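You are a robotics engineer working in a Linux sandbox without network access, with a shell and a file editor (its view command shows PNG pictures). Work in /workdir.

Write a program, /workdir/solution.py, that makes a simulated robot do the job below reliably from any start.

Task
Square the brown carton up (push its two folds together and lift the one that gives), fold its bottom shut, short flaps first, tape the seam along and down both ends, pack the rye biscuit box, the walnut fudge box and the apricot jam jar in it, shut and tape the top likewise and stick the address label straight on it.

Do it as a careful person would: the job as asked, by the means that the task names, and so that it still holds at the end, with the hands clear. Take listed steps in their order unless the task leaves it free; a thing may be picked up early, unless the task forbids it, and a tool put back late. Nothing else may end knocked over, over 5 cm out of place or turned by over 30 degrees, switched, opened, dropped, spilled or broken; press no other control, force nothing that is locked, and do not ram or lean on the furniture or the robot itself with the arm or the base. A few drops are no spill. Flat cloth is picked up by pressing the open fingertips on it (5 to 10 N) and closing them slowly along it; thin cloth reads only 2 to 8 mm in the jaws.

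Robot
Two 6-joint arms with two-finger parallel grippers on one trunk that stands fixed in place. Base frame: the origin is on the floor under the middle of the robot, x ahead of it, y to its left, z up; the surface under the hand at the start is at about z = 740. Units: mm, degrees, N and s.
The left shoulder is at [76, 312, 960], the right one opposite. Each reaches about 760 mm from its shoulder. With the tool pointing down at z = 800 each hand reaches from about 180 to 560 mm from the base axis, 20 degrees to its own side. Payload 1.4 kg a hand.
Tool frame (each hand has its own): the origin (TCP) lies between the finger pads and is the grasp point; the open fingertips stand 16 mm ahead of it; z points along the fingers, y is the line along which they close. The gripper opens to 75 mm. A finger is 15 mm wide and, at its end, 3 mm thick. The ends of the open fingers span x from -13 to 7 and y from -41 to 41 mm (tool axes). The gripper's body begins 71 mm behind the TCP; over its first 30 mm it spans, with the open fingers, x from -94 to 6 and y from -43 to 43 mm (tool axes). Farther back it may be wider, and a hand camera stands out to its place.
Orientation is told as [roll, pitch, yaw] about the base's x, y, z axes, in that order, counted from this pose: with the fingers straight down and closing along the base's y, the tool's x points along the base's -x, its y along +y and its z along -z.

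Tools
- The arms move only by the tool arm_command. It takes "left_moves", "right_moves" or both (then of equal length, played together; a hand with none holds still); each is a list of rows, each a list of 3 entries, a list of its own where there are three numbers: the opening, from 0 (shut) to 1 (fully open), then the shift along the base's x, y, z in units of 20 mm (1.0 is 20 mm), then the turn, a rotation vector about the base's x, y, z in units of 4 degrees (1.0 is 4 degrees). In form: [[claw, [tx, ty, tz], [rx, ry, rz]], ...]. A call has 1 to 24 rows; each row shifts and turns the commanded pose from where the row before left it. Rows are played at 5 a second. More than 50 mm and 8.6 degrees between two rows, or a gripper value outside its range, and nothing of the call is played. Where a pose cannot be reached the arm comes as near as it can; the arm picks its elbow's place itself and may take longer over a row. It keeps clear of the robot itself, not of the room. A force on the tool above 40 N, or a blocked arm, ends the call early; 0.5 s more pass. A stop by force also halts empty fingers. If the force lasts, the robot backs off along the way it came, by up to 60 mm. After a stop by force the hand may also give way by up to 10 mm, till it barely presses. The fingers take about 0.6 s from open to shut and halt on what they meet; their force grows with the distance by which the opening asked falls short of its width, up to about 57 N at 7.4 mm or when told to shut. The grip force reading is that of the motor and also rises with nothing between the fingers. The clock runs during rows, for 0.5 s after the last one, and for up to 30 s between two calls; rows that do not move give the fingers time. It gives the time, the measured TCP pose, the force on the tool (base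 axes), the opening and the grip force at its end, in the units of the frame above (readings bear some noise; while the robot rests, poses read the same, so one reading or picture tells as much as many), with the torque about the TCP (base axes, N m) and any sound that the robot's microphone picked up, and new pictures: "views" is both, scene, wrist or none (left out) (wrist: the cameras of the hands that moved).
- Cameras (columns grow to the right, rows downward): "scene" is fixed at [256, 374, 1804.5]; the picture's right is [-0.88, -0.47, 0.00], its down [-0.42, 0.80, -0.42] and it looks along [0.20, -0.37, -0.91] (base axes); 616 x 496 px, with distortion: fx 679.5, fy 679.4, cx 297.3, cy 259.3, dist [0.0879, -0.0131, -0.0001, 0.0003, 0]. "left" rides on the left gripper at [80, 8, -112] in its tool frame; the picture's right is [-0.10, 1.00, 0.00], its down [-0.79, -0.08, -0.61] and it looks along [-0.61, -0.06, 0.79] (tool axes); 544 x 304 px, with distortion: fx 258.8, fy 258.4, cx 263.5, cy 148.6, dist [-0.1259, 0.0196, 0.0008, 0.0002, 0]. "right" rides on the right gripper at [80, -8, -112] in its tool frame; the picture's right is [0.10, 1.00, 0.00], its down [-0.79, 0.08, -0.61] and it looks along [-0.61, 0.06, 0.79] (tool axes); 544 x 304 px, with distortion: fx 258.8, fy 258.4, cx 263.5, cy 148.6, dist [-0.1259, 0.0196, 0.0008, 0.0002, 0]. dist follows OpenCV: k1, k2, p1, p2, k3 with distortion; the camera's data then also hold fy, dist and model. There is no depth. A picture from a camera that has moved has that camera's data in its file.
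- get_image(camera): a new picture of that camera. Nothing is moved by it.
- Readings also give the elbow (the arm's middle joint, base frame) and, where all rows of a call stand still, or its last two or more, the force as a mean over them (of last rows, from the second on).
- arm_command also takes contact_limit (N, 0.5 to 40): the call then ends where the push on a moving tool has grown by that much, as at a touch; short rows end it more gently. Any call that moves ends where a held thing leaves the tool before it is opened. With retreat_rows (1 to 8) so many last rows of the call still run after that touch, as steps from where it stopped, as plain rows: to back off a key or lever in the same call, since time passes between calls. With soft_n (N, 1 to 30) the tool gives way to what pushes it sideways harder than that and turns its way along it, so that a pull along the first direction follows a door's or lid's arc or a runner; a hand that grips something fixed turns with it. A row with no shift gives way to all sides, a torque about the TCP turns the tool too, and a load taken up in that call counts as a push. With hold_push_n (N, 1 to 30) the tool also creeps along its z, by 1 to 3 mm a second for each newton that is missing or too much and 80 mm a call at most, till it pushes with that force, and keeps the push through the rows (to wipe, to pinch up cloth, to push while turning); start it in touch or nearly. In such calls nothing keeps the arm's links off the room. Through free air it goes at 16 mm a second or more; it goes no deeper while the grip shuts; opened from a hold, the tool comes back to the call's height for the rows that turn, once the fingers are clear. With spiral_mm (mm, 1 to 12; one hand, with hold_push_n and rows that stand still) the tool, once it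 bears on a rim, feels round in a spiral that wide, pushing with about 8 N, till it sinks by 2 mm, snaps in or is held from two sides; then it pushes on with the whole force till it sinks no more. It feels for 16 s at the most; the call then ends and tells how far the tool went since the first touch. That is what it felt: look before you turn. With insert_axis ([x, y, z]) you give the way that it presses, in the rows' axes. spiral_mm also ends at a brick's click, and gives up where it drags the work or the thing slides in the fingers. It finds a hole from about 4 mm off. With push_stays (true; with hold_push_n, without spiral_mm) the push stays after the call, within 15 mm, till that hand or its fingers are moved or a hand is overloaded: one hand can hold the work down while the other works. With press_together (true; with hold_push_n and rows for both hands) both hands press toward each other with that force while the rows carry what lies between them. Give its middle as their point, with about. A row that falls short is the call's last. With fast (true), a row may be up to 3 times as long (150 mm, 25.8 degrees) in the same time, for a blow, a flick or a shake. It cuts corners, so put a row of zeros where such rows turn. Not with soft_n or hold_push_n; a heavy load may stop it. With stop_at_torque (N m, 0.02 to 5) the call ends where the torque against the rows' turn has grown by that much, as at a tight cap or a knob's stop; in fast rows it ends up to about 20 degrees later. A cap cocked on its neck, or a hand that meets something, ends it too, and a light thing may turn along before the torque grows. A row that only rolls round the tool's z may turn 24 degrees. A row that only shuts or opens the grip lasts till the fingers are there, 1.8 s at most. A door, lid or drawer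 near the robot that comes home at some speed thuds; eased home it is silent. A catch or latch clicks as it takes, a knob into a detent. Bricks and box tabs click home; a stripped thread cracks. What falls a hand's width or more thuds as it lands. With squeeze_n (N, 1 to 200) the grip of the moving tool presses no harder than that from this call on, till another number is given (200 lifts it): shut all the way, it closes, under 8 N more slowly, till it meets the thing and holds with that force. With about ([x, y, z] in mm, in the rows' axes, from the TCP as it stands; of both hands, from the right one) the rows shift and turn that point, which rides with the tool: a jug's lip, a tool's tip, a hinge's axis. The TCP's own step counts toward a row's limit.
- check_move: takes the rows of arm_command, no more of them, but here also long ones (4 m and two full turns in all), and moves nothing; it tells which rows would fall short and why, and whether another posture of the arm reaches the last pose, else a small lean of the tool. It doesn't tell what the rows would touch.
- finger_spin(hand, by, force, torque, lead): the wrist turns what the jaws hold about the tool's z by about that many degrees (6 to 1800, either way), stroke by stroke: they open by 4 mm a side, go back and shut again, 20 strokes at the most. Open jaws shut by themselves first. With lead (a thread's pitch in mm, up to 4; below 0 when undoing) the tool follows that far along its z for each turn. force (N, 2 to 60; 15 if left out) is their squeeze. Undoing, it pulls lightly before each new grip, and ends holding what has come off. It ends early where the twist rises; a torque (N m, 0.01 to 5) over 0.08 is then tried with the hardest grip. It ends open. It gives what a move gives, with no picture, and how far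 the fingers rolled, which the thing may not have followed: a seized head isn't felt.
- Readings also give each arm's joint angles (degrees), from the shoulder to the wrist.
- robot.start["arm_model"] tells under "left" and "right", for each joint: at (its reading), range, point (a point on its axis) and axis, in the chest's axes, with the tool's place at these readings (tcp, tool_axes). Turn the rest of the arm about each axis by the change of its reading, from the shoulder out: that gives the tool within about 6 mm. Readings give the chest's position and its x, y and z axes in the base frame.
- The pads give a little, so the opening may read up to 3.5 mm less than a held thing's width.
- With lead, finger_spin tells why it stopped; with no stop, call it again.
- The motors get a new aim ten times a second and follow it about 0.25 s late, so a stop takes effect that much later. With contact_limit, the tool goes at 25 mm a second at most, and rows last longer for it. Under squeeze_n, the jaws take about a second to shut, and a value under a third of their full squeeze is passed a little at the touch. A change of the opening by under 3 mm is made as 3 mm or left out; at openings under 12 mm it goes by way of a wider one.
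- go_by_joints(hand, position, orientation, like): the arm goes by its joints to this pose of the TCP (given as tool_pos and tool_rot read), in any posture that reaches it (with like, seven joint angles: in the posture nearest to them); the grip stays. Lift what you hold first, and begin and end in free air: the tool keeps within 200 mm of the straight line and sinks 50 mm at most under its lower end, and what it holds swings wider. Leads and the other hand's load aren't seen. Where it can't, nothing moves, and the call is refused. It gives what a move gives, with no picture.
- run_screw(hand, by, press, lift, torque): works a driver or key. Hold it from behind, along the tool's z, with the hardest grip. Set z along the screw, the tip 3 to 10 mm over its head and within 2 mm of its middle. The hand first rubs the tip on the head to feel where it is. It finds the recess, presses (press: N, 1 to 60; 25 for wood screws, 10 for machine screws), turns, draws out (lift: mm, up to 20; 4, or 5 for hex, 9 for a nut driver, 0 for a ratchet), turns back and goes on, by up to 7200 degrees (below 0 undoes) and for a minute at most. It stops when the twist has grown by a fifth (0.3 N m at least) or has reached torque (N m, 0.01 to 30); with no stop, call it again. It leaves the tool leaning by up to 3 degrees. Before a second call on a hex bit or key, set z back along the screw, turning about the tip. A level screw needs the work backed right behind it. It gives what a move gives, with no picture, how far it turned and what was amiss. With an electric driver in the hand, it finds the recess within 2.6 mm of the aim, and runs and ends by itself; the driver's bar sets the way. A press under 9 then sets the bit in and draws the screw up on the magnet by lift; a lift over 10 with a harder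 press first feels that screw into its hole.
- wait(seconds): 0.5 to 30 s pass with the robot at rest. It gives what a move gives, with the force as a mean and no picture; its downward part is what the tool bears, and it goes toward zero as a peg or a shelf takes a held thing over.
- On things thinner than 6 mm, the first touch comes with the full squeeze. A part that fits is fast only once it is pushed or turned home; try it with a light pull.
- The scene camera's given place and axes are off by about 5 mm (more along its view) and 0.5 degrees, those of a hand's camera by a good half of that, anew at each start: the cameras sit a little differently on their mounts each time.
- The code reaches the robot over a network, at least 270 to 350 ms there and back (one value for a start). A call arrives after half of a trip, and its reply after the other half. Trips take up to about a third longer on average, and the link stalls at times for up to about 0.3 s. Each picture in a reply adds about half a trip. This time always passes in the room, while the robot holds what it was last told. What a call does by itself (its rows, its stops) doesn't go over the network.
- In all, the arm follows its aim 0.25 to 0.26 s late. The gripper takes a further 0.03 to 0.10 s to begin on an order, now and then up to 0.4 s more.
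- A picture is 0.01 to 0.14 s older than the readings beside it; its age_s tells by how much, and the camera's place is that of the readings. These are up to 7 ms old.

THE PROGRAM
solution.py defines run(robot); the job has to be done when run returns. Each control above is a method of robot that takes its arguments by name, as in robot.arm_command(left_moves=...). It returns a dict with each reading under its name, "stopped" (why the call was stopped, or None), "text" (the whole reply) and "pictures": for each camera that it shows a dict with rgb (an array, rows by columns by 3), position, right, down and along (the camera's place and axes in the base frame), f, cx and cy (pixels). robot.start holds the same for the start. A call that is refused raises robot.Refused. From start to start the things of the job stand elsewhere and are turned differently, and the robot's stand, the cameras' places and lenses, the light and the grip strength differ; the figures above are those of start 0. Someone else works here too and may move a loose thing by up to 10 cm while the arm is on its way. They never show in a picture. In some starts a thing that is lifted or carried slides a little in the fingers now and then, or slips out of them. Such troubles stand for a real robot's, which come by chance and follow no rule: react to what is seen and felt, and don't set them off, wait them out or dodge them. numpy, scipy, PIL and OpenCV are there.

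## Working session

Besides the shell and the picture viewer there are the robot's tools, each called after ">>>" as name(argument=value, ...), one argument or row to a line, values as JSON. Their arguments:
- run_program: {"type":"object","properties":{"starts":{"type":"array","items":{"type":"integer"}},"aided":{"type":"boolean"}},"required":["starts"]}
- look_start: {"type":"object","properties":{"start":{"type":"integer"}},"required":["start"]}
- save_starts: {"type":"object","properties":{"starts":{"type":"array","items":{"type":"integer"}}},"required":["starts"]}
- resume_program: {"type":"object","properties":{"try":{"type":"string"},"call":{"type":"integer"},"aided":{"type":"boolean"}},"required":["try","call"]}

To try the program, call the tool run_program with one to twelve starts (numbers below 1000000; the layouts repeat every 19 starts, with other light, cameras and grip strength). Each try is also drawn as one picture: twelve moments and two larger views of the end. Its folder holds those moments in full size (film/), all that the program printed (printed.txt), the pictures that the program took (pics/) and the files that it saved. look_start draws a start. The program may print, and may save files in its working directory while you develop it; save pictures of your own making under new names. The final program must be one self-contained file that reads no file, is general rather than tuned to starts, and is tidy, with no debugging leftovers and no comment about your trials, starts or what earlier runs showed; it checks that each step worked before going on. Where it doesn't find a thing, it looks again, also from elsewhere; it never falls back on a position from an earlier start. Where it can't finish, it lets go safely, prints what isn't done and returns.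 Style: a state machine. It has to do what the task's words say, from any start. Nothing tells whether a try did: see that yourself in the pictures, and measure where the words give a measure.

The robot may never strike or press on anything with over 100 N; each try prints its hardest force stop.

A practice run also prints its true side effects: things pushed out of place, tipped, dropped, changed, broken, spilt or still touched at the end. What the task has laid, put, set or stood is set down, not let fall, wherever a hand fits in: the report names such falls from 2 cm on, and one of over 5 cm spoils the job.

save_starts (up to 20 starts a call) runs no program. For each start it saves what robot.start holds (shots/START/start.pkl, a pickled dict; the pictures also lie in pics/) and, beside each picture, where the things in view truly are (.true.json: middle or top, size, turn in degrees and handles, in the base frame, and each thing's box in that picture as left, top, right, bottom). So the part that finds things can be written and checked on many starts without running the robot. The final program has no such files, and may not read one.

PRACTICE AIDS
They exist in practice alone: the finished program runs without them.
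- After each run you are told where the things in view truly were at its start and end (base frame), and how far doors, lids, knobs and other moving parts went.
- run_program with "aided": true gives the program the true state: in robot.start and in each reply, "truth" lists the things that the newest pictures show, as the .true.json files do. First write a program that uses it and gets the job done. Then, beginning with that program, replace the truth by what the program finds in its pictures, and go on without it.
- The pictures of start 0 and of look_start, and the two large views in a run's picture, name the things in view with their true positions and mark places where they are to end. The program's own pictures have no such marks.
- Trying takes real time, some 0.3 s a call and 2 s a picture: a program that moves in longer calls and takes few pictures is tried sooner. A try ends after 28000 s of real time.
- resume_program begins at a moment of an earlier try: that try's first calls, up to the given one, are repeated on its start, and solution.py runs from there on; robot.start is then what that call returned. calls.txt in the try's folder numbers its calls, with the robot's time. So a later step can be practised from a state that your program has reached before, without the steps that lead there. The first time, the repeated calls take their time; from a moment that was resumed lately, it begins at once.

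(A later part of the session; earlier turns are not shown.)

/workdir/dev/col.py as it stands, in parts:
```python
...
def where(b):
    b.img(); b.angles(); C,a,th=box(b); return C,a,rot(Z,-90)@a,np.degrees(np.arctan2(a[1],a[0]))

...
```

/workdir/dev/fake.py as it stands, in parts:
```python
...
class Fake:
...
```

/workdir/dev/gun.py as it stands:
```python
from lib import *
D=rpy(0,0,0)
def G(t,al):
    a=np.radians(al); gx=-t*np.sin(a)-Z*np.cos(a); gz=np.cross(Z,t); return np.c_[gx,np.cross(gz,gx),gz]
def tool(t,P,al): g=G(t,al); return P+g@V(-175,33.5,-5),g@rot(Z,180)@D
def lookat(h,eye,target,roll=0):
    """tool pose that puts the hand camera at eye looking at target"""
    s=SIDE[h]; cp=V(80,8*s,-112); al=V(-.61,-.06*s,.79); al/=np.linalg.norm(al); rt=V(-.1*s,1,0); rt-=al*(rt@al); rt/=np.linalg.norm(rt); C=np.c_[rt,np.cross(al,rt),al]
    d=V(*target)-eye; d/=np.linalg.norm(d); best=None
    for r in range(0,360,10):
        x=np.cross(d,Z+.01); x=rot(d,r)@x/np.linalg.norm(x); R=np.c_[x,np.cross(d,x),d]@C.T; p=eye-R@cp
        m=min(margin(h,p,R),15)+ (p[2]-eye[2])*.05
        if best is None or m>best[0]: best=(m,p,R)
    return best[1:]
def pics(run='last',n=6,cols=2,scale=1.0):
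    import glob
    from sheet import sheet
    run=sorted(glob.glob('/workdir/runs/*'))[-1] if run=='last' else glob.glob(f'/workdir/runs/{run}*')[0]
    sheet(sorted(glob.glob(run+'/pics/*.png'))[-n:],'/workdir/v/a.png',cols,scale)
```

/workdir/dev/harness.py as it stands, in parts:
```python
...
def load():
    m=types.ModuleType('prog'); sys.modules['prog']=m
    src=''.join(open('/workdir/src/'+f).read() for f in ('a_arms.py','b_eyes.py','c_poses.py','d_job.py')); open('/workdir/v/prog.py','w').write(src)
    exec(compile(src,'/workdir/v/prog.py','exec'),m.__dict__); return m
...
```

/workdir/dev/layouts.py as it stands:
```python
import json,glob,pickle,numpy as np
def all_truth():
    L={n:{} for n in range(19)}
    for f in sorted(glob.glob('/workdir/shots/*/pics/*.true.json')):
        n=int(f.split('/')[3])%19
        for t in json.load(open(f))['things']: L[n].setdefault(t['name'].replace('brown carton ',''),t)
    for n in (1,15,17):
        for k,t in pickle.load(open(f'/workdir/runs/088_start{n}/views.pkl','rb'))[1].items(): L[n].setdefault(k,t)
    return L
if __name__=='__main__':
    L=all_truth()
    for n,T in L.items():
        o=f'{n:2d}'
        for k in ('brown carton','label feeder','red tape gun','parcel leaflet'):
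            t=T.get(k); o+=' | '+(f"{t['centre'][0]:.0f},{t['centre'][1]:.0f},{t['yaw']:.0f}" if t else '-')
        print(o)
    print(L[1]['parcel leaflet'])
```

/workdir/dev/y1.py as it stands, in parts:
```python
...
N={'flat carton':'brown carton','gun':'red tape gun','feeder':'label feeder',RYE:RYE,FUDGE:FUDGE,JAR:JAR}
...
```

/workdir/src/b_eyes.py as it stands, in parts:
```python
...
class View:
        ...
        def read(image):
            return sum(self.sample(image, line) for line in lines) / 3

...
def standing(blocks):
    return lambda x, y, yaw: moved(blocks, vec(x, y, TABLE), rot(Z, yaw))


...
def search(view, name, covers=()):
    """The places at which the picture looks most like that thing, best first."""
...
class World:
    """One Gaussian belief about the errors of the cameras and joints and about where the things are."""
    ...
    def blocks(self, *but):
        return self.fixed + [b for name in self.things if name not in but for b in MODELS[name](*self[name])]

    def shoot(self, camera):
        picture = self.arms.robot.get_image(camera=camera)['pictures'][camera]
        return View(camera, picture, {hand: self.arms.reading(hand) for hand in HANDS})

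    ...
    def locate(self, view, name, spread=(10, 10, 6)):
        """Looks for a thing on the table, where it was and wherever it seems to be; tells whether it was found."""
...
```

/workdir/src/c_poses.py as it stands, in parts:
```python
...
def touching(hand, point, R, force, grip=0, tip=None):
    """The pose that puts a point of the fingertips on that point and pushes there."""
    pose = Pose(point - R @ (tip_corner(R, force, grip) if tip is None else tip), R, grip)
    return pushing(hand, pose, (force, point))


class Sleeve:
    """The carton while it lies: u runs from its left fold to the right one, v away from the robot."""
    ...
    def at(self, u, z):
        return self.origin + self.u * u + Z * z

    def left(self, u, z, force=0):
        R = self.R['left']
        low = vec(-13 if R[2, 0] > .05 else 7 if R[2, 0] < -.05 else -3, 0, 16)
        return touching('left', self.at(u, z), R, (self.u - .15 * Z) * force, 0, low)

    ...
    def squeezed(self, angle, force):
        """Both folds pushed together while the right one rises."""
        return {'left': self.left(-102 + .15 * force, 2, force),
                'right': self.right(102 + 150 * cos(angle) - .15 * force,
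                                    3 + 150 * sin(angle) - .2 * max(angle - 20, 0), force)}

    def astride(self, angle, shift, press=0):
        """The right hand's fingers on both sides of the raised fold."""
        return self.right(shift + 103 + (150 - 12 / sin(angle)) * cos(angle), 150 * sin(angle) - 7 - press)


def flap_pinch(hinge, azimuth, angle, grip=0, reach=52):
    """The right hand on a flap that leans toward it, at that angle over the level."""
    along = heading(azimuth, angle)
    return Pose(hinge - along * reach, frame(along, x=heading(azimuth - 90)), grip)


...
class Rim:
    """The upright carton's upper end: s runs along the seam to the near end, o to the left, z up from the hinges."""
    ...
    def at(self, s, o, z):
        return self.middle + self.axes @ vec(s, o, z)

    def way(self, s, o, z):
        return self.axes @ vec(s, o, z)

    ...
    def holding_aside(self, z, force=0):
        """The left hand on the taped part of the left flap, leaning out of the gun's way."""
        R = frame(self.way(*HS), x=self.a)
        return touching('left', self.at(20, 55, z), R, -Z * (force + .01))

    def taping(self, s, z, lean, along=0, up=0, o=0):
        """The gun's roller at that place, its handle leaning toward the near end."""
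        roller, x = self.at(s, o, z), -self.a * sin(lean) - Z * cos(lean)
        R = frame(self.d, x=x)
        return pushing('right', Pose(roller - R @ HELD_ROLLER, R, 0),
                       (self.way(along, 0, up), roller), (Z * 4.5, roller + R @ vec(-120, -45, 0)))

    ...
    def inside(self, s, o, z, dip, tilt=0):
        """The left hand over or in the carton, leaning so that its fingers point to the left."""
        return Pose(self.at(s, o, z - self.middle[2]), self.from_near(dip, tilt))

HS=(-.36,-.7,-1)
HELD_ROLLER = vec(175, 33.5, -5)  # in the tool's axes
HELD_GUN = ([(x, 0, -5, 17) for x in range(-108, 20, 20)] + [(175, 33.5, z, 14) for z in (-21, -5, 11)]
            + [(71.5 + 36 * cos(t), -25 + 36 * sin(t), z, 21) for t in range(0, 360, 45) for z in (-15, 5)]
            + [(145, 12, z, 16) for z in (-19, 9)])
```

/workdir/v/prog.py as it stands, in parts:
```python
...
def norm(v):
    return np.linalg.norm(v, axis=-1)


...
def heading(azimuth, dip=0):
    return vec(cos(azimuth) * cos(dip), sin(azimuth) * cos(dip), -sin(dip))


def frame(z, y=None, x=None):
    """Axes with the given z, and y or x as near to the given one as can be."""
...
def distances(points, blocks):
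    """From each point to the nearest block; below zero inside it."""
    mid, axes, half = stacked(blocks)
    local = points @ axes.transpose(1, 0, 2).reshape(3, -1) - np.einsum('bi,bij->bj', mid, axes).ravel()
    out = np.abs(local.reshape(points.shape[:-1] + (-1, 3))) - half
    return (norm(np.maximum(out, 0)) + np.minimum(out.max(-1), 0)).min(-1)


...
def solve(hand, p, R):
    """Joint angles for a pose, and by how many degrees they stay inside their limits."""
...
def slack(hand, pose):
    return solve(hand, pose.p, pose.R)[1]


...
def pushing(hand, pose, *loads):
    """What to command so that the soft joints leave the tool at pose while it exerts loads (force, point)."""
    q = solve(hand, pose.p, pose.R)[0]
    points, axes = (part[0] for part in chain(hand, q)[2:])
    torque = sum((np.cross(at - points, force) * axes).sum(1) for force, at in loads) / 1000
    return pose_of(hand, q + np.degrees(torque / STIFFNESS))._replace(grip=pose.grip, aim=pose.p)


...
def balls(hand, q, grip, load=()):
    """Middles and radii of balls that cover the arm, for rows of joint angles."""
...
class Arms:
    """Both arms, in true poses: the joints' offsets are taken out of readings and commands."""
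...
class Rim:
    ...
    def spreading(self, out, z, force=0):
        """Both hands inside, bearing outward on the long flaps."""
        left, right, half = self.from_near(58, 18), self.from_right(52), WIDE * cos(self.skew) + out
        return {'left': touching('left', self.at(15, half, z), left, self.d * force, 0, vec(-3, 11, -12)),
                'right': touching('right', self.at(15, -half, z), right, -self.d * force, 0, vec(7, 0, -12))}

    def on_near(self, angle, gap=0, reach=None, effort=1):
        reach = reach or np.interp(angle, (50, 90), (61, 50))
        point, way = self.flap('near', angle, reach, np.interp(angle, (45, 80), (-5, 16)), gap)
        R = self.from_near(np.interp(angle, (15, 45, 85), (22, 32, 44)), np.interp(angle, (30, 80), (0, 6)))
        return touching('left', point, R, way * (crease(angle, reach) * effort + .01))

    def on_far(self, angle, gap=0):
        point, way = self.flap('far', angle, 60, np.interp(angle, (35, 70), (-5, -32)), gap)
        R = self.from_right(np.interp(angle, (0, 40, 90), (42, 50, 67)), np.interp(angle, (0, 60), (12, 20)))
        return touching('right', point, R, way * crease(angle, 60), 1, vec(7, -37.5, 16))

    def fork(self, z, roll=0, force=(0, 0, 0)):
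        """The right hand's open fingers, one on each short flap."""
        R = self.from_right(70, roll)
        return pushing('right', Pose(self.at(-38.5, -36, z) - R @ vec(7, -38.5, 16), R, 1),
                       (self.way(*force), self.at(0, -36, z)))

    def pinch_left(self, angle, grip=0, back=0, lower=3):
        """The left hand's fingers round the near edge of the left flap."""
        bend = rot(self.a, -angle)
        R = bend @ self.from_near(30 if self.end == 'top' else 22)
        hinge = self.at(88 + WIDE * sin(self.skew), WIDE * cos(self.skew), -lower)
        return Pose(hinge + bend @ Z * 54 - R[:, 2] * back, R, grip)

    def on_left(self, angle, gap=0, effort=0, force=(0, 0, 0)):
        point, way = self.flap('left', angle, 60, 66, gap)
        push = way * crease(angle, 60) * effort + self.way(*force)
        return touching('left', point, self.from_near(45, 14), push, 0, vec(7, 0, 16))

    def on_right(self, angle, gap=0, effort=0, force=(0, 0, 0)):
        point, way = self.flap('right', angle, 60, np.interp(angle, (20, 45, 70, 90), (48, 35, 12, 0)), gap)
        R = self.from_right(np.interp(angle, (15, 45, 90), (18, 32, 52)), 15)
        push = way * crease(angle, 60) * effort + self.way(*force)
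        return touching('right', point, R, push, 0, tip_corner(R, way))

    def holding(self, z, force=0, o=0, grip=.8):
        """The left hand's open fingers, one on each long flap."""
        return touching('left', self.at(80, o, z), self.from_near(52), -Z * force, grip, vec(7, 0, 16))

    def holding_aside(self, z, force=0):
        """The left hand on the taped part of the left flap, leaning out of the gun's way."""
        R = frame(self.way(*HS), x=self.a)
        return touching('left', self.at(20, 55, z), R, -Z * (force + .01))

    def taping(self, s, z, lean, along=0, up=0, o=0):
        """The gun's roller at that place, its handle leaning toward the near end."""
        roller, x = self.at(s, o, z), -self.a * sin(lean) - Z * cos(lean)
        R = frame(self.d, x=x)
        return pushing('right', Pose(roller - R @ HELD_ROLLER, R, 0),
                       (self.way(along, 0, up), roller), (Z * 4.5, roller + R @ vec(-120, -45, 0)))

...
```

```bash
cd /workdir; sed -i 's/self.from_near(dip, tilt))/self.from_near(dip, -tilt))/' src/c_poses.py; cd dev; cat > mklay.py <<'E'
from y1 import *
from layouts import all_truth
L=all_truth(); out={}
for n in range(19):
    T=L[n]; D={k:vec(*T[N[k]]['centre'][:2],T[N[k]]['yaw']) for k in N if N[k] in T}
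    if 'parcel leaflet' in T: t=T['parcel leaflet']; D['leaflet']=vec(*(vec(*t['centre'][:2])-96*heading(t['yaw']+90)[:2]),t['yaw'])
    for m in (n,n+19):
        for cam in ('scene','right'):
            W=World(Arms(Fake(m))); v=W.shoot(cam); W.aim(v)
            if 'leaflet' not in D:
                p=search(v,'leaflet')
                if p: D['leaflet']=p[0]
            if 'gun' not in D and W.locate(v,'gun',(20,20,8)): D['gun']=W['gun']
    if 'gun' not in D: D['gun']=vec(D['feeder'][0]-100,D['feeder'][1]-185,0); print(n,'gun guessed')
    out[n]=D; print(n,D['gun'],D['leaflet'])
pickle.dump(out,open('/workdir/dev/lay.pkl','wb'))
E
timeout 250 python3 mklay.py
cat >> y1.py <<'E'
def laid(n,job=False):
    D=pickle.load(open('/workdir/dev/lay.pkl','rb'))[n]; j=Job(Fake(n)); W=j.world
    for k in N: W.put(k,D[k],(1,1,1))
    W.fixed=standing(LEAFLET)(*D['leaflet']); j.leaflet=D['leaflet']; return j
E
cat > y8.py <<'E'
from y1 import *
PART=['tip']*2+['fing']*14+['body']*9+['neck']*3+['stalk']*3+['cam']
def rate(j,steps,blocks,load=()):
    """least slack and clearance, with the part"""
    A=j.arms; A.load['right']=load; worst=[(99,)]*2
    for i,st in enumerate(steps):
        for h,p in st.items():
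            q,s=solve(h,p.p,p.R); o=st.get(OTHER[h],PARK[OTHER[h]])
            m,r=balls(h,q,p.grip,A.load[h]); m2,r2=balls(OTHER[h],solve(OTHER[h],o.p,o.R)[0],o.grip,A.load[OTHER[h]])
            c={'arm':(norm(m[0][:,None]-m2[0])-r2).min(1)-r,'body':distances(m[0],BODY)-r,'table':np.where(np.arange(len(r))<6,99,m[0][:,2]-740-r)}
            for k,b in blocks.items(): c[k]=distances(m[0],b)-r
            names=PART+['gun']*len(A.load[h])+['wrist']*3+['fore']*7+['upper']*7
            worst[0]=min(worst[0],(round(s),i,h[0],int(np.minimum(q-LIMITS[:,0],LIMITS[:,1]-q).argmin())+1))
            for k,v in c.items(): worst[1]=min(worst[1],(round(v.min()),i,h[0],names[v.argmin()],k[:6]))
    A.load['right']=(); return worst
def things(j,*but): return {**{k:MODELS[k](*j.world[k]) for k in j.world.things if k not in but},'leaflet':j.world.fixed}
if __name__=='__main__':
  for n in range(19):
    j=laid(n); W=j.world; x,y,yaw=W['flat carton']; B=things(j,'flat carton'); s=Sleeve(x,y,yaw); S=np.clip(y+100-40,0,150)
    st=[s.squeezed(a,f) for a,f in ((2,0),(2,12),(10,12),(22,6),(45,3))]+[{'left':s.left(S-100,6),'right':s.astride(90,S)},{'right':s.astride(135,S,8)}]
    H=s.origin+s.v*(15-53)+s.u*(S+13)+Z*153
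    print(n,W['flat carton'],rate(j,st,B),'|',rate(j,[{'right':flap_pinch(H,yaw+90,45,1)},{'right':flap_pinch(H-Z*35-s.v*16,yaw+90,45,1)},{'right':flap_pinch(H-Z*12-s.v*39,yaw+90,45,1)}],B),H)
E
timeout 100 python3 y8.py
```

```text
0 [ 463. -523.    8.] [736. -52. -96.]
1 [ 320. -387.   -2.] [557.  90. -90.]
2 [ 436. -305.    0.] [656. 100. -90.]
3 [ 379. -414.    8.] [628.  12. -93.]
4 [ 397. -347.   11.] [595.4  41.4 -95. ]
5 [ 437.6 -441.4   -1. ] [564.   49.7 -91. ]
6 [ 428. -324.   13.] [600. 164. -87.]
7 [ 386. -455.    0.] [609. -70. -90.]
8 [ 413.3 -376.7   -0.2] [543.  38. -90.]
9 [ 462. -320.    9.] [684. 168. -96.]
10 [ 459. -447.    2.] [708.  32. -90.]
11 [ 386. -355.    0.] [609.  30. -90.]
12 [ 478.5 -383.1    0.8] [732.  64. -75.]
13 [ 375. -438.   -9.] [588.  47. -90.]
14 gun guessed
14 [ 331. -429.    0.] [573.2   0.7 -94. ]
15 [ 539. -379.    2.] [707.7  34.3 -72. ]
16 [ 449.8 -405.    11. ] [632. 116. -99.]
17 [ 418. -348.  -13.] [627.2 143.3 -86. ]
18 [ 479.8 -350.7  -15.5] [577.4  84.4 -95. ]
0 [464. -26. -94.] [(29, 5, 'r', 4), (-2, 0, 'l', 'fing', 'rye bi')] | [(48, 2, 'r', 5), (47, 0, 'r', 'upper', 'body')] [407.9 -69.2 893. ]
1 [ 340.  103. -119.] [(16, 0, 'r', 3), (-25, 0, 'r', 'cam', 'body')] | [(-2, 2, 'r', 4), (-16, 1, 'r', 'fing', 'body')] [214.6 -13.9 893. ]
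2 [382. 147. -86.] [(34, 5, 'r', 4), (6, 0, 'r', 'fing', 'feeder')] | [(46, 2, 'r', 5), (47, 0, 'r', 'upper', 'body')] [340.5 -19.3 893. ]
3 [ 370.   34. -107.] [(31, 0, 'r', 3), (20, 0, 'l', 'fing', 'table')] | [(26, 2, 'r', 4), (20, 1, 'r', 'fing', 'body')] [288.  -52.8 893. ]
4 [410. 197. -85.] [(28, 5, 'r', 4), (-20, 0, 'r', 'fing', 'feeder')] | [(47, 2, 'r', 5), (47, 0, 'r', 'upper', 'body')] [371.4  30.  893. ]
5 [ 350.   81. -110.] [(24, 0, 'r', 3), (-8, 0, 'r', 'cam', 'body')] | [(16, 2, 'r', 4), (-4, 1, 'r', 'fing', 'body')] [247.5 -45.6 893. ]
6 [398. 174. -99.] [(37, 1, 'l', 4), (-12, 0, 'l', 'fing', 'rye bi')] | [(31, 2, 'r', 4), (41, 2, 'r', 'fing', 'body')] [320.2  21.3 893. ]
7 [359.  25. -90.] [(37, 5, 'r', 4), (-2, 0, 'l', 'fing', 'walnut')] | [(44, 2, 'r', 5), (28, 1, 'r', 'fing', 'body')] [306. -73. 893.]
8 [323. 127. -85.] [(38, 5, 'r', 4), (-12, 0, 'r', 'fing', 'feeder')] | [(44, 2, 'r', 5), (10, 1, 'r', 'fing', 'body')] [284.4 -40.  893. ]
9 [470. 184. -83.] [(0, 6, 'r', 4), (-35, 0, 'r', 'fing', 'feeder')] | [(53, 2, 'r', 5), (47, 0, 'r', 'upper', 'body')] [437.3  15.8 893. ]
10 [456.  53. -81.] [(13, 5, 'r', 4), (-15, 0, 'r', 'fing', 'feeder')] | [(42, 2, 'r', 3), (47, 0, 'r', 'upper', 'body')] [423.4 -79.7 893. ]
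11 [ 400.  132. -108.] [(31, 1, 'l', 4), (3, 0, 'l', 'body', 'aprico')] | [(20, 2, 'r', 4), (30, 1, 'r', 'fing', 'body')] [299.2  -6.6 893. ]
12 [476. 146. -64.] [(-8, 5, 'r', 4), (-20, 0, 'r', 'fing', 'feeder')] | [(39, 0, 'r', 6), (47, 0, 'r', 'upper', 'body')] [499.8 -23.7 893. ]
13 [ 388.   47. -117.] [(23, 0, 'r', 3), (2, 0, 'r', 'cam', 'body')] | [(12, 2, 'r', 4), (26, 1, 'r', 'fing', 'body')] [286.3 -35.9 893. ]
14 [344.  83. -83.] [(32, 5, 'r', 4), (-22, 0, 'r', 'fing', 'feeder')] | [(37, 1, 'r', 3), (25, 1, 'r', 'fing', 'body')] [310.4 -78.3 893. ]
15 [ 487.   68. -120.] [(-6, 1, 'l', 4), (15, 0, 'l', 'body', 'rye bi')] | [(14, 2, 'r', 4), (47, 0, 'r', 'upper', 'body')] [370.6 -27.6 893. ]
16 [ 361.   63. -112.] [(23, 0, 'r', 3), (-5, 0, 'r', 'cam', 'body')] | [(15, 2, 'r', 4), (9, 1, 'r', 'fing', 'body')] [260.9 -43.2 893. ]
17 [ 405.  118. -121.] [(14, 1, 'l', 4), (5, 0, 'r', 'cam', 'body')] | [(-3, 2, 'r', 4), (22, 1, 'r', 'fing', 'body')] [275.6   5.6 893. ]
18 [353. 165. -87.] [(38, 5, 'r', 4), (-15, 0, 'r', 'fing', 'feeder')] | [(44, 2, 'r', 5), (27, 1, 'r', 'fing', 'body')] [308.6  -0.6 893. ]
```

```bash
cd /workdir/dev; cat > y9.py <<'E'
from y8 import *
def fold_steps(k):
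    return [k.spreading(-10,78),k.spreading(40,64,4)]+[{'left':k.on_near(a,g),'right':k.on_far(b,g)} for a,b,g in ((0,0,25),(50,40,0),(97,90,0))]+[{'left':k.pinch_left(a,.6,b),'right':k.fork(-8,0,(0,0,-14))} for a,b in ((-8,50),(46,0))]+[{'left':k.pinch_left(70),'right':k.on_right(-12,25)}]+[{'left':k.on_left(90,force=(0,0,-20)),'right':k.on_right(a,0,1)} for a in (0,45,90)]
def tape1(k): return [{'left':k.holding(2,18),'right':k.taping(*w)} for w in ((-140,-50,12),(-116,-50,12,10),(-112,25,10),(-15,14,5,2,-8))]
def tape2(k): return [{'left':k.holding_aside(3,14),'right':k.taping(*w)} for w in ((-15,14,5,2,-8),(20,14,15,1,-7),(55,14,30,1,-7),(85,14,42,1,-6),(104,14,50,0,-3),(135,-5,55),(116,-60,55,-5),(118,-58,35,-3),(160,-50,30))]
if __name__=='__main__':
  j=laid(7); B={}
  for x,y,T in ((430,0,147),(380,0,147),(450,-10,140),(400,60,150),(440,70,155),(440,70,140),(400,60,165),(440,0,165),(440,0,130),(400,-40,140)):
    for end in RIM:
        k=Rim(end,x,y,T); print(x,y,T,end[:3],rate(j,fold_steps(k),B),rate(j,tape1(k),B,HELD_GUN),rate(j,tape2(k),B,HELD_GUN))
E
timeout 100 python3 y9.py | sed "s/[' ]//g; s/\]\[/] [/g"
```

```text
4300147bot[(21,4,r,4),(15,3,l,fing,arm)] [(41,1,r,5),(47,0,l,upper,body)] [(20,6,r,4),(32,6,l,upper,arm)]
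4300147top[(10,2,l,3),(10,6,l,fing,arm)] [(27,0,r,4),(41,1,r,gun,table)] [(1,6,r,4),(26,5,l,upper,arm)]
3800147bot[(14,7,r,3),(16,3,l,fing,arm)] [(40,0,r,4),(47,0,l,upper,body)] [(21,6,r,4),(-7,5,r,wrist,body)]
3800147top[(2,7,r,3),(-17,2,l,cam,body)] [(22,0,r,4),(25,0,l,cam,body)] [(1,6,r,4),(-7,5,r,wrist,body)]
450-10140bot[(18,7,l,4),(15,3,l,fing,arm)] [(42,0,r,4),(47,0,l,upper,body)] [(-4,0,l,4),(3,6,l,upper,arm)]
450-10140top[(8,7,l,4),(11,6,l,fing,arm)] [(26,0,r,4),(44,1,r,gun,table)] [(6,6,r,4),(-7,5,l,upper,arm)]
40060150bot[(10,7,l,3),(15,3,l,fing,arm)] [(43,0,r,4),(47,0,l,upper,body)] [(24,6,r,4),(9,6,l,upper,arm)]
40060150top[(1,2,l,3),(-8,2,l,cam,body)] [(27,0,r,4),(34,0,l,cam,body)] [(7,6,r,4),(7,5,l,upper,arm)]
44070155bot[(-2,4,r,4),(14,3,l,fing,arm)] [(40,1,r,5),(47,0,l,upper,body)] [(21,6,r,4),(22,6,l,upper,arm)]
44070155top[(5,2,l,3),(9,6,l,fing,arm)] [(34,0,r,4),(42,1,r,gun,table)] [(4,6,r,4),(21,5,l,upper,arm)]
44070140bot[(8,7,l,3),(16,3,l,fing,arm)] [(43,0,r,4),(47,0,l,upper,body)] [(6,0,l,4),(-34,6,l,upper,arm)]
44070140top[(-9,7,l,4),(12,6,l,fing,arm)] [(28,0,r,4),(47,0,l,upper,body)] [(19,6,r,4),(-48,5,l,upper,arm)]
40060165bot[(3,4,r,4),(13,3,l,fing,arm)] [(30,1,r,5),(47,0,l,upper,body)] [(16,6,r,4),(19,5,r,body,body)]
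40060165top[(10,2,l,3),(-29,2,l,cam,body)] [(30,1,r,5),(18,0,l,cam,body)] [(-8,6,r,4),(17,6,r,body,body)]
4400165bot[(-10,4,r,4),(13,3,l,fing,arm)] [(21,1,r,5),(47,0,l,upper,body)] [(14,6,r,3),(43,1,l,tip,arm)]
4400165top[(13,7,l,5),(6,2,l,cam,body)] [(21,1,r,5),(38,1,r,gun,table)] [(-18,6,r,4),(30,6,r,wrist,body)]
4400130bot[(10,1,l,4),(15,4,l,fing,arm)] [(40,0,r,4),(47,0,l,upper,body)] [(-10,0,l,4),(-41,6,l,upper,arm)]
4400130top[(-2,7,l,4),(13,6,l,fing,arm)] [(22,0,r,4),(47,0,l,upper,body)] [(-1,0,l,4),(-38,5,l,upper,arm)]
400-40140bot[(13,7,r,3),(16,3,l,fing,arm)] [(40,0,r,4),(47,0,l,upper,body)] [(20,0,l,4),(16,5,r,wrist,body)]
400-40140top[(0,7,r,3),(10,7,l,wrist,body)] [(21,0,r,4),(42,1,r,gun,table)] [(1,6,r,4),(12,6,r,body,body)]
```

```bash
cd /workdir/dev; cat > y10.py <<'E'
from y9 import *
import itertools
def cache():
    C={}
    for x,y,T in itertools.product(range(370,471,20),range(-40,101,20),range(140,166,5)):
        P_=[];R_=[];I=[];own=(99,)
        for end in RIM:
            k=Rim(end,x,y,T)
            for nm,st,load in (('fold',fold_steps(k),()),('t1',tape1(k),HELD_GUN),('t2',tape2(k),HELD_GUN)):
                r=rate(j,st,{},load); own=min(own,(r[0][0]*2,end[:3],nm,*r[0][1:]),(r[1][0],end[:3],nm,*r[1][1:]))
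                for i,s in enumerate(st):
                    for h,p in s.items():
                        m,rr=balls(h,solve(h,p.p,p.R)[0],p.grip,load if h=='right' else ()); P_.append(m[0]); R_.append(rr); I+=[(end[:3],nm,i,h[0],b) for b in PART+['gun']*len(load if h=='right' else ())+['wrist']*3+['fore']*7+['upper']*7]
        C[x,y,T]=(own,np.vstack(P_).astype(np.float32),np.concatenate(R_))
    return C,I
j=laid(7)
try: C,I=pickle.load(open('/tmp/C.pkl','rb'))
except Exception: C,I=cache(); pickle.dump((C,I),open('/tmp/C.pkl','wb'))
for n in range(19):
    j=laid(n); B=things(j,'flat carton'); res=[]
    for key,(own,pts,r) in C.items():
        if own[0]<-25: continue
        k=Rim('top',*key); w=own
        foot=np.array([k.at(s,o,-90) for s in (-105,-50,0,50,105) for o in (-80,80)]+[k.at(s,0,-90) for s in (-105,105)])
        for nm,b in B.items():
            near=distances(pts,b[:1]+b[-1:])-r; w=min(w,(round(near.min()),nm[:4],*I[near.argmin()]),(round(distances(foot,b).min()-10),nm[:4],'foot'),key=lambda t:t[0])
        res.append((w[0],key,w[1:]))
    res.sort(key=lambda t:-t[0]); print(n,j.leaflet[:2],j.world['feeder'][:2],*res[:2])
E
timeout 560 python3 y10.py | sed "s/'//g; s/, /,/g"
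```

```text
Traceback (most recent call last):
  File "/workdir/dev/y10.py", line 17, in <module>
    try: C,I=pickle.load(open('/tmp/C.pkl','rb'))
                         ~~~~^^^^^^^^^^^^^^^^^^^
FileNotFoundError: [Errno 2] No such file or directory: '/tmp/C.pkl'

During handling of the above exception, another exception occurred:

Traceback (most recent call last):
  File "/workdir/dev/y10.py", line 18, in <module>
    except Exception: C,I=cache(); pickle.dump((C,I),open('/tmp/C.pkl','wb'))
                          ~~~~~^^
  File "/workdir/dev/y10.py", line 10, in cache
    r=rate(j,st,{},load); own=min(own,(r[0][0]*2,end[:3],nm,*r[0][1:]),(r[1][0],end[:3],nm,*r[1][1:]))
                              ~~~^^^^^^^^^^^^^^^^^^^^^^^^^^^^^^^^^^^^^^^^^^^^^^^^^^^^^^^^^^^^^^^^^^^^^
TypeError: '<' not supported between instances of 'str' and 'int'
```

```bash
cd /workdir/dev; sed -i "s/(r\[1\]\[0\],end\[:3\],nm,\*r\[1\]\[1:\]))/(r[1][0],end[:3],nm,*r[1][1:]),key=lambda t:t[0])/" y10.py; timeout 560 python3 y10.py | sed "s/'//g; s/, /,/g"
```

```text
0 [736. -52.] [ 621. -355.] (6,(450,0,145),(top,t2,6,r,4)) (3,(410,-20,140),(top,t2,5,l,upper,arm))
1 [557.  90.] [ 419. -216.] (8,(410,20,145),(top,t2,5,l,upper,arm)) (6,(410,0,145),(top,t2,6,r,4))
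2 [656. 100.] [ 565. -170.] (8,(410,20,145),(top,t2,5,l,upper,arm)) (8,(430,40,150),(top,t2,6,r,4))
3 [628.  12.] [ 495. -244.] (8,(410,20,145),(top,t2,5,l,upper,arm)) (8,(430,40,150),(top,t2,6,r,4))
4 [595.4  41.4] [ 471. -148.] (4,(430,60,155),(top,t2,6,r,4)) (3,(430,60,150),(bot,t2,6,l,upper,arm))
5 [564.   49.7] [ 469. -257.] (8,(410,20,145),(top,t2,5,l,upper,arm)) (6,(410,0,145),(top,t2,6,r,4))
6 [600. 164.] [ 547. -137.] (8,(430,40,150),(top,t2,6,r,4)) (4,(430,60,155),(top,t2,6,r,4))
7 [609. -70.] [ 515. -320.] (8,(410,20,145),(top,t2,5,l,upper,arm)) (8,(430,40,150),(top,t2,6,r,4))
8 [543.  38.] [ 459. -219.] (0,(410,20,150),(leaf,foot)) (0,(410,40,150),(leaf,foot))
9 [684. 168.] [ 556. -129.] (8,(430,40,150),(top,t2,6,r,4)) (4,(430,60,155),(top,t2,6,r,4))
10 [708.  32.] [ 616. -241.] (8,(410,20,145),(top,t2,5,l,upper,arm)) (8,(430,40,150),(top,t2,6,r,4))
11 [609.  30.] [ 515. -220.] (8,(410,20,145),(top,t2,5,l,upper,arm)) (8,(430,40,150),(top,t2,6,r,4))
12 [732.  64.] [ 577. -191.] (8,(410,20,145),(top,t2,5,l,upper,arm)) (8,(430,40,150),(top,t2,6,r,4))
13 [588.  47.] [ 521. -252.] (8,(410,20,145),(top,t2,5,l,upper,arm)) (8,(430,40,150),(top,t2,6,r,4))
14 [573.2   0.7] [ 431. -244.] (8,(410,20,145),(top,t2,5,l,upper,arm)) (8,(430,40,150),(top,t2,6,r,4))
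15 [707.7  34.3] [ 564. -204.] (8,(410,20,145),(top,t2,5,l,upper,arm)) (8,(430,40,150),(top,t2,6,r,4))
16 [632. 116.] [ 478. -192.] (8,(410,20,145),(top,t2,5,l,upper,arm)) (8,(430,40,150),(top,t2,6,r,4))
17 [627.2 143.3] [ 512. -160.] (8,(430,40,150),(top,t2,6,r,4)) (8,(450,40,150),(top,t2,6,r,4))
18 [577.4  84.4] [ 478. -141.] (4,(430,60,155),(top,t2,6,r,4)) (3,(430,60,150),(bot,t2,6,l,upper,arm))
```

```bash
cd /workdir; python3 - <<'E'
s=open('src/c_poses.py').read()
s=s.replace("""        R = frame(self.way(*HS), x=self.a)
        return touching('left', self.at(20, 55, z), R, -Z * (force + .01))""","""        R = frame(self.way(*HS[:3])) if 0 else frame(self.way(*HS[:3]), x=rot(Z,HS[3])@self.a)
        return touching('left', self.at(HS[4], 55, z), R, -Z * (force + .01))""")
s=s.replace("""        R = frame(self.d, x=x)
        return pushing('right', Pose(roller - R @ HELD_ROLLER, R, 0),""","""        R = frame(self.d, x=x)
        return pushing('right', Pose(roller - R @ HELD_ROLLER, R @ rot(Y, BETA), 0),""")
s=s.replace("HS=(-.36,-.7,-1)","HS=(-.36,-.7,-1,0,20); BETA=0")
open('src/c_poses.py','w').write(s)
E
cd dev; cat > y11.py <<'E'
from y9 import *
import itertools
j=laid(7); G0=np.array(HELD_GUN,float)
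def gun(b): return [(*(rot(Y,-b)@g[:3]),g[3]) for g in G0]
PL=((410,20,145),(430,40,150),(430,60,152),(440,10,148),(420,40,143),(400,10,152))
for b in (-10,0,10,20,30):
    P.BETA=b; o=[]
    for pl in PL:
        R=[rate(j,[{'right':s['right']} for s in tape1(Rim(e,*pl))+tape2(Rim(e,*pl))],{},gun(b)) for e in RIM]; o.append((min(r[0] for r in R),min(r[1] for r in R)))
    print(b,o)
P.BETA=15; res=[]
for hs in itertools.product((-.9,-.6,-.36,0),(-.7,-1,-1.4),(-1,),(-60,-30,0,30),(-20,20)):
    P.HS=hs; R=[rate(j,[dict(s) for s in tape2(Rim(e,*pl))[::2]],{},gun(15)) for e in RIM for pl in PL[:5]]
    c=[r[1] for r in R if r[1][-1]=='arm'] or [(99,)]; sl=min([round(slack('left',Rim(e,*pl).holding_aside(3,14))) for e in RIM for pl in PL[:5]]); res.append((min(min(c)[0],2*sl),hs,sl,min(c)))
for r in sorted(res,reverse=True)[:8]: print(r)
E
timeout 560 python3 y11.py | sed "s/'//g; s/, /,/g"
```

```text
-10 [((-9,10,r,4),(6,10,r,wrist,body)),((-10,10,r,4),(6,10,r,wrist,body)),((-8,10,r,4),(6,10,r,wrist,body)),((-13,10,r,4),(6,10,r,wrist,body)),((-3,10,r,4),(6,10,r,wrist,body)),((-18,10,r,4),(6,10,r,wrist,body))]
0 [((6,10,r,4),(15,10,r,body,body)),((4,10,r,4),(25,10,r,body,body)),((5,10,r,4),(24,10,r,body,body)),((1,10,r,4),(31,10,r,wrist,body)),((11,10,r,4),(23,10,r,body,body)),((-3,10,r,4),(11,9,r,wrist,body))]
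10 [((23,10,r,4),(10,9,r,wrist,body)),((20,10,r,4),(20,9,r,fore,body)),((21,10,r,4),(20,9,r,fore,body)),((18,10,r,4),(28,9,r,fore,body)),((27,10,r,4),(17,9,r,fore,body)),((15,10,r,4),(-4,9,r,wrist,body))]
20 [((34,10,r,5),(2,9,r,wrist,body)),((38,10,r,4),(14,9,r,fore,body)),((37,2,r,5),(13,9,r,fore,body)),((36,10,r,4),(21,9,r,fore,body)),((34,10,r,5),(13,9,r,fore,body)),((34,10,r,4),(-16,9,r,wrist,body))]
30 [((27,10,r,5),(-1,9,r,wrist,body)),((21,2,r,4),(9,9,r,wrist,body)),((15,2,r,3),(7,9,r,wrist,body)),((24,2,r,4),(17,9,r,fore,body)),((26,10,r,5),(11,9,r,fore,body)),((30,10,r,5),(-23,9,r,wrist,body))]
(8,(-0.9,-0.7,-1,30,20),52,(8,2,l,upper,arm))
(8,(-0.9,-0.7,-1,0,20),52,(8,2,l,upper,arm))
(8,(-0.9,-0.7,-1,-30,20),52,(8,1,l,body,arm))
(5,(-0.9,-1,-1,30,20),45,(5,3,l,upper,arm))
(4,(-0.9,-1,-1,0,20),45,(4,2,l,upper,arm))
(4,(-0.9,-1,-1,-30,20),44,(4,2,l,upper,arm))
(4,(-0.9,-1.4,-1,-60,20),35,(4,2,l,upper,arm))
(0,(-0.36,-1.4,-1,30,20),0,(0,3,l,upper,arm))
```

```bash
cd /workdir; cat dev/flap.py; grep -n "^[0-9.]*$" runs/080_start7/printed.txt | head -3; cat runs/033_start7/printed.txt | cut -c1-220 | head -30; cat runs/034_start7/printed.txt | cut -c1-260
```

```text
from gun import *
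def U(v): v=np.array(v,float); return v/np.linalg.norm(v)
def lean(v):
    """tool pointing down, leaned so that it points along v"""
    v=U(v); a=np.cross(-Z,v); n=np.linalg.norm(a)
    return D if n<1e-9 else rot(a,np.degrees(np.arctan2(n,-v[2])))@D
def tip(t,R,g=None): return (t-16*R[:,2],R,g)
def arc(H,n,a,r,off=4):
    a=np.radians(a); return H+r*(Z*np.cos(a)-n*np.sin(a))+off*(n*np.cos(a)+Z*np.sin(a))
def fork(n,ln,cam):
    """fingers lean outward (n) by ln, closing axis along the hinge; cam=+1: camera outward"""
    a=np.radians(ln); z=-Z*np.cos(a)-n*np.sin(a); return frame(z,x=cam*(n*np.cos(a)-Z*np.sin(a)))
1:2.9
     bbf=-15 btf=-0 bw=107 fbf=0 lbf=0 ltf=0 lw=73 rbf=0 rtf=0 rw=73 (270,-101,858,-45,56)
[364.0, -65.0, 986.0]
[391.6 -58.4 979.5] [ 41.7  10.1  85.1  66.8  89.  -93.2]
     bbf=-7 btf=-0 bw=106 fbf=0 lbf=0 ltf=0 lw=74 rbf=0 rtf=0 rw=74 (281,-91,855,-46,65)
[387.0, -41.0, 968.0]
[420.3 -29.7 972.3] [ 42.1  23.2  68.7  73.1  89.3 -92.8]
     bbf=-2 btf=-0 bw=105 fbf=0 lbf=0 ltf=0 lw=75 rbf=0 rtf=0 rw=75 (295,-77,864,-46,73)
[411.0, -14.0, 959.0]
[447.7  -2.3 958.2] [ 42.4  38.5  47.4  82.1  89.5 -92.5]
     bbf=3 btf=-0 bw=105 fbf=0 lbf=0 ltf=0 lw=75 rbf=0 rtf=0 rw=75 (312,-62,869,-45,82)
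[437.0, 10.0, 943.0]
[472.9  22.9 937.6] None
  LIMIT right [457.7   7.7 995.5] [-10.7   0.  135. ] [ 42.6  51.4  27.4  90.6  89.6 -92.4]
     bbf=13 btf=-0 bw=105 fbf=0 lbf=0 ltf=0 lw=75 rbf=-1 rtf=0 rw=75 (323,-50,871,-45,89)
[454.0, 28.0, 928.0]
     bbf=2 btf=-0 bw=104 fbf=0 lbf=0 ltf=0 lw=76 rbf=-1 rtf=0 rw=76 (316,-56,869,-45,90)
     bbf=2 btf=-0 bw=104 fbf=0 lbf=0 ltf=0 lw=76 rbf=-1 rtf=0 rw=76 (316,-56,869,-45,90)
     bbf=2 bw=104 fbf=0 lbf=0 ltf=0 lw=76 rbf=-1 rw=76 (316,-56,869,-45,90)
front {'name': 'brown carton front bottom flap', 'centre': [316.0, -56.0, 960.0], 'handles': [[293.0, -33.0, 990.0]], 'moves': 'turns', 'axis': [-0.7, 0.71, 0.0], 'pivot': [316.0, -56.0, 922.0], 'now': 0.2, 'shut_open': [90.0, 0.0]}
back {'name': 'brown carton back bottom flap', 'centre': [446.0, 24.0, 960.0], 'handles': [[468.0, 0.0, 990.0]], 'moves': 'turns', 'axis': [0.7, -0.71, 0.0], 'pivot': [447.0, 25.0, 922.0], 'now': 1.7, 'shut_open': [90.0, 0.0]}
left {'name': 'brown carton left bottom flap', 'centre': [310.0, 57.0, 956.0], 'handles': [[330.0, 69.0, 986.0]], 'moves': 'turns', 'axis': [0.85, 0.52, 0.0], 'pivot': [310.0, 57.0, 918.0], 'now': 0.0, 'shut_open': [90.0, 0.0]}
right {'name': 'brown carton right bottom flap', 'centre': [453.0, -89.0, 956.0], 'handles': [[433.0, -102.0, 986.0]], 'moves': 'turns', 'axis': [-0.85, -0.52, 0.0], 'pivot': [453.0, -88.0, 918.0], 'now': -0.8, 'shut_open': [90.0, 0.0]}
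```

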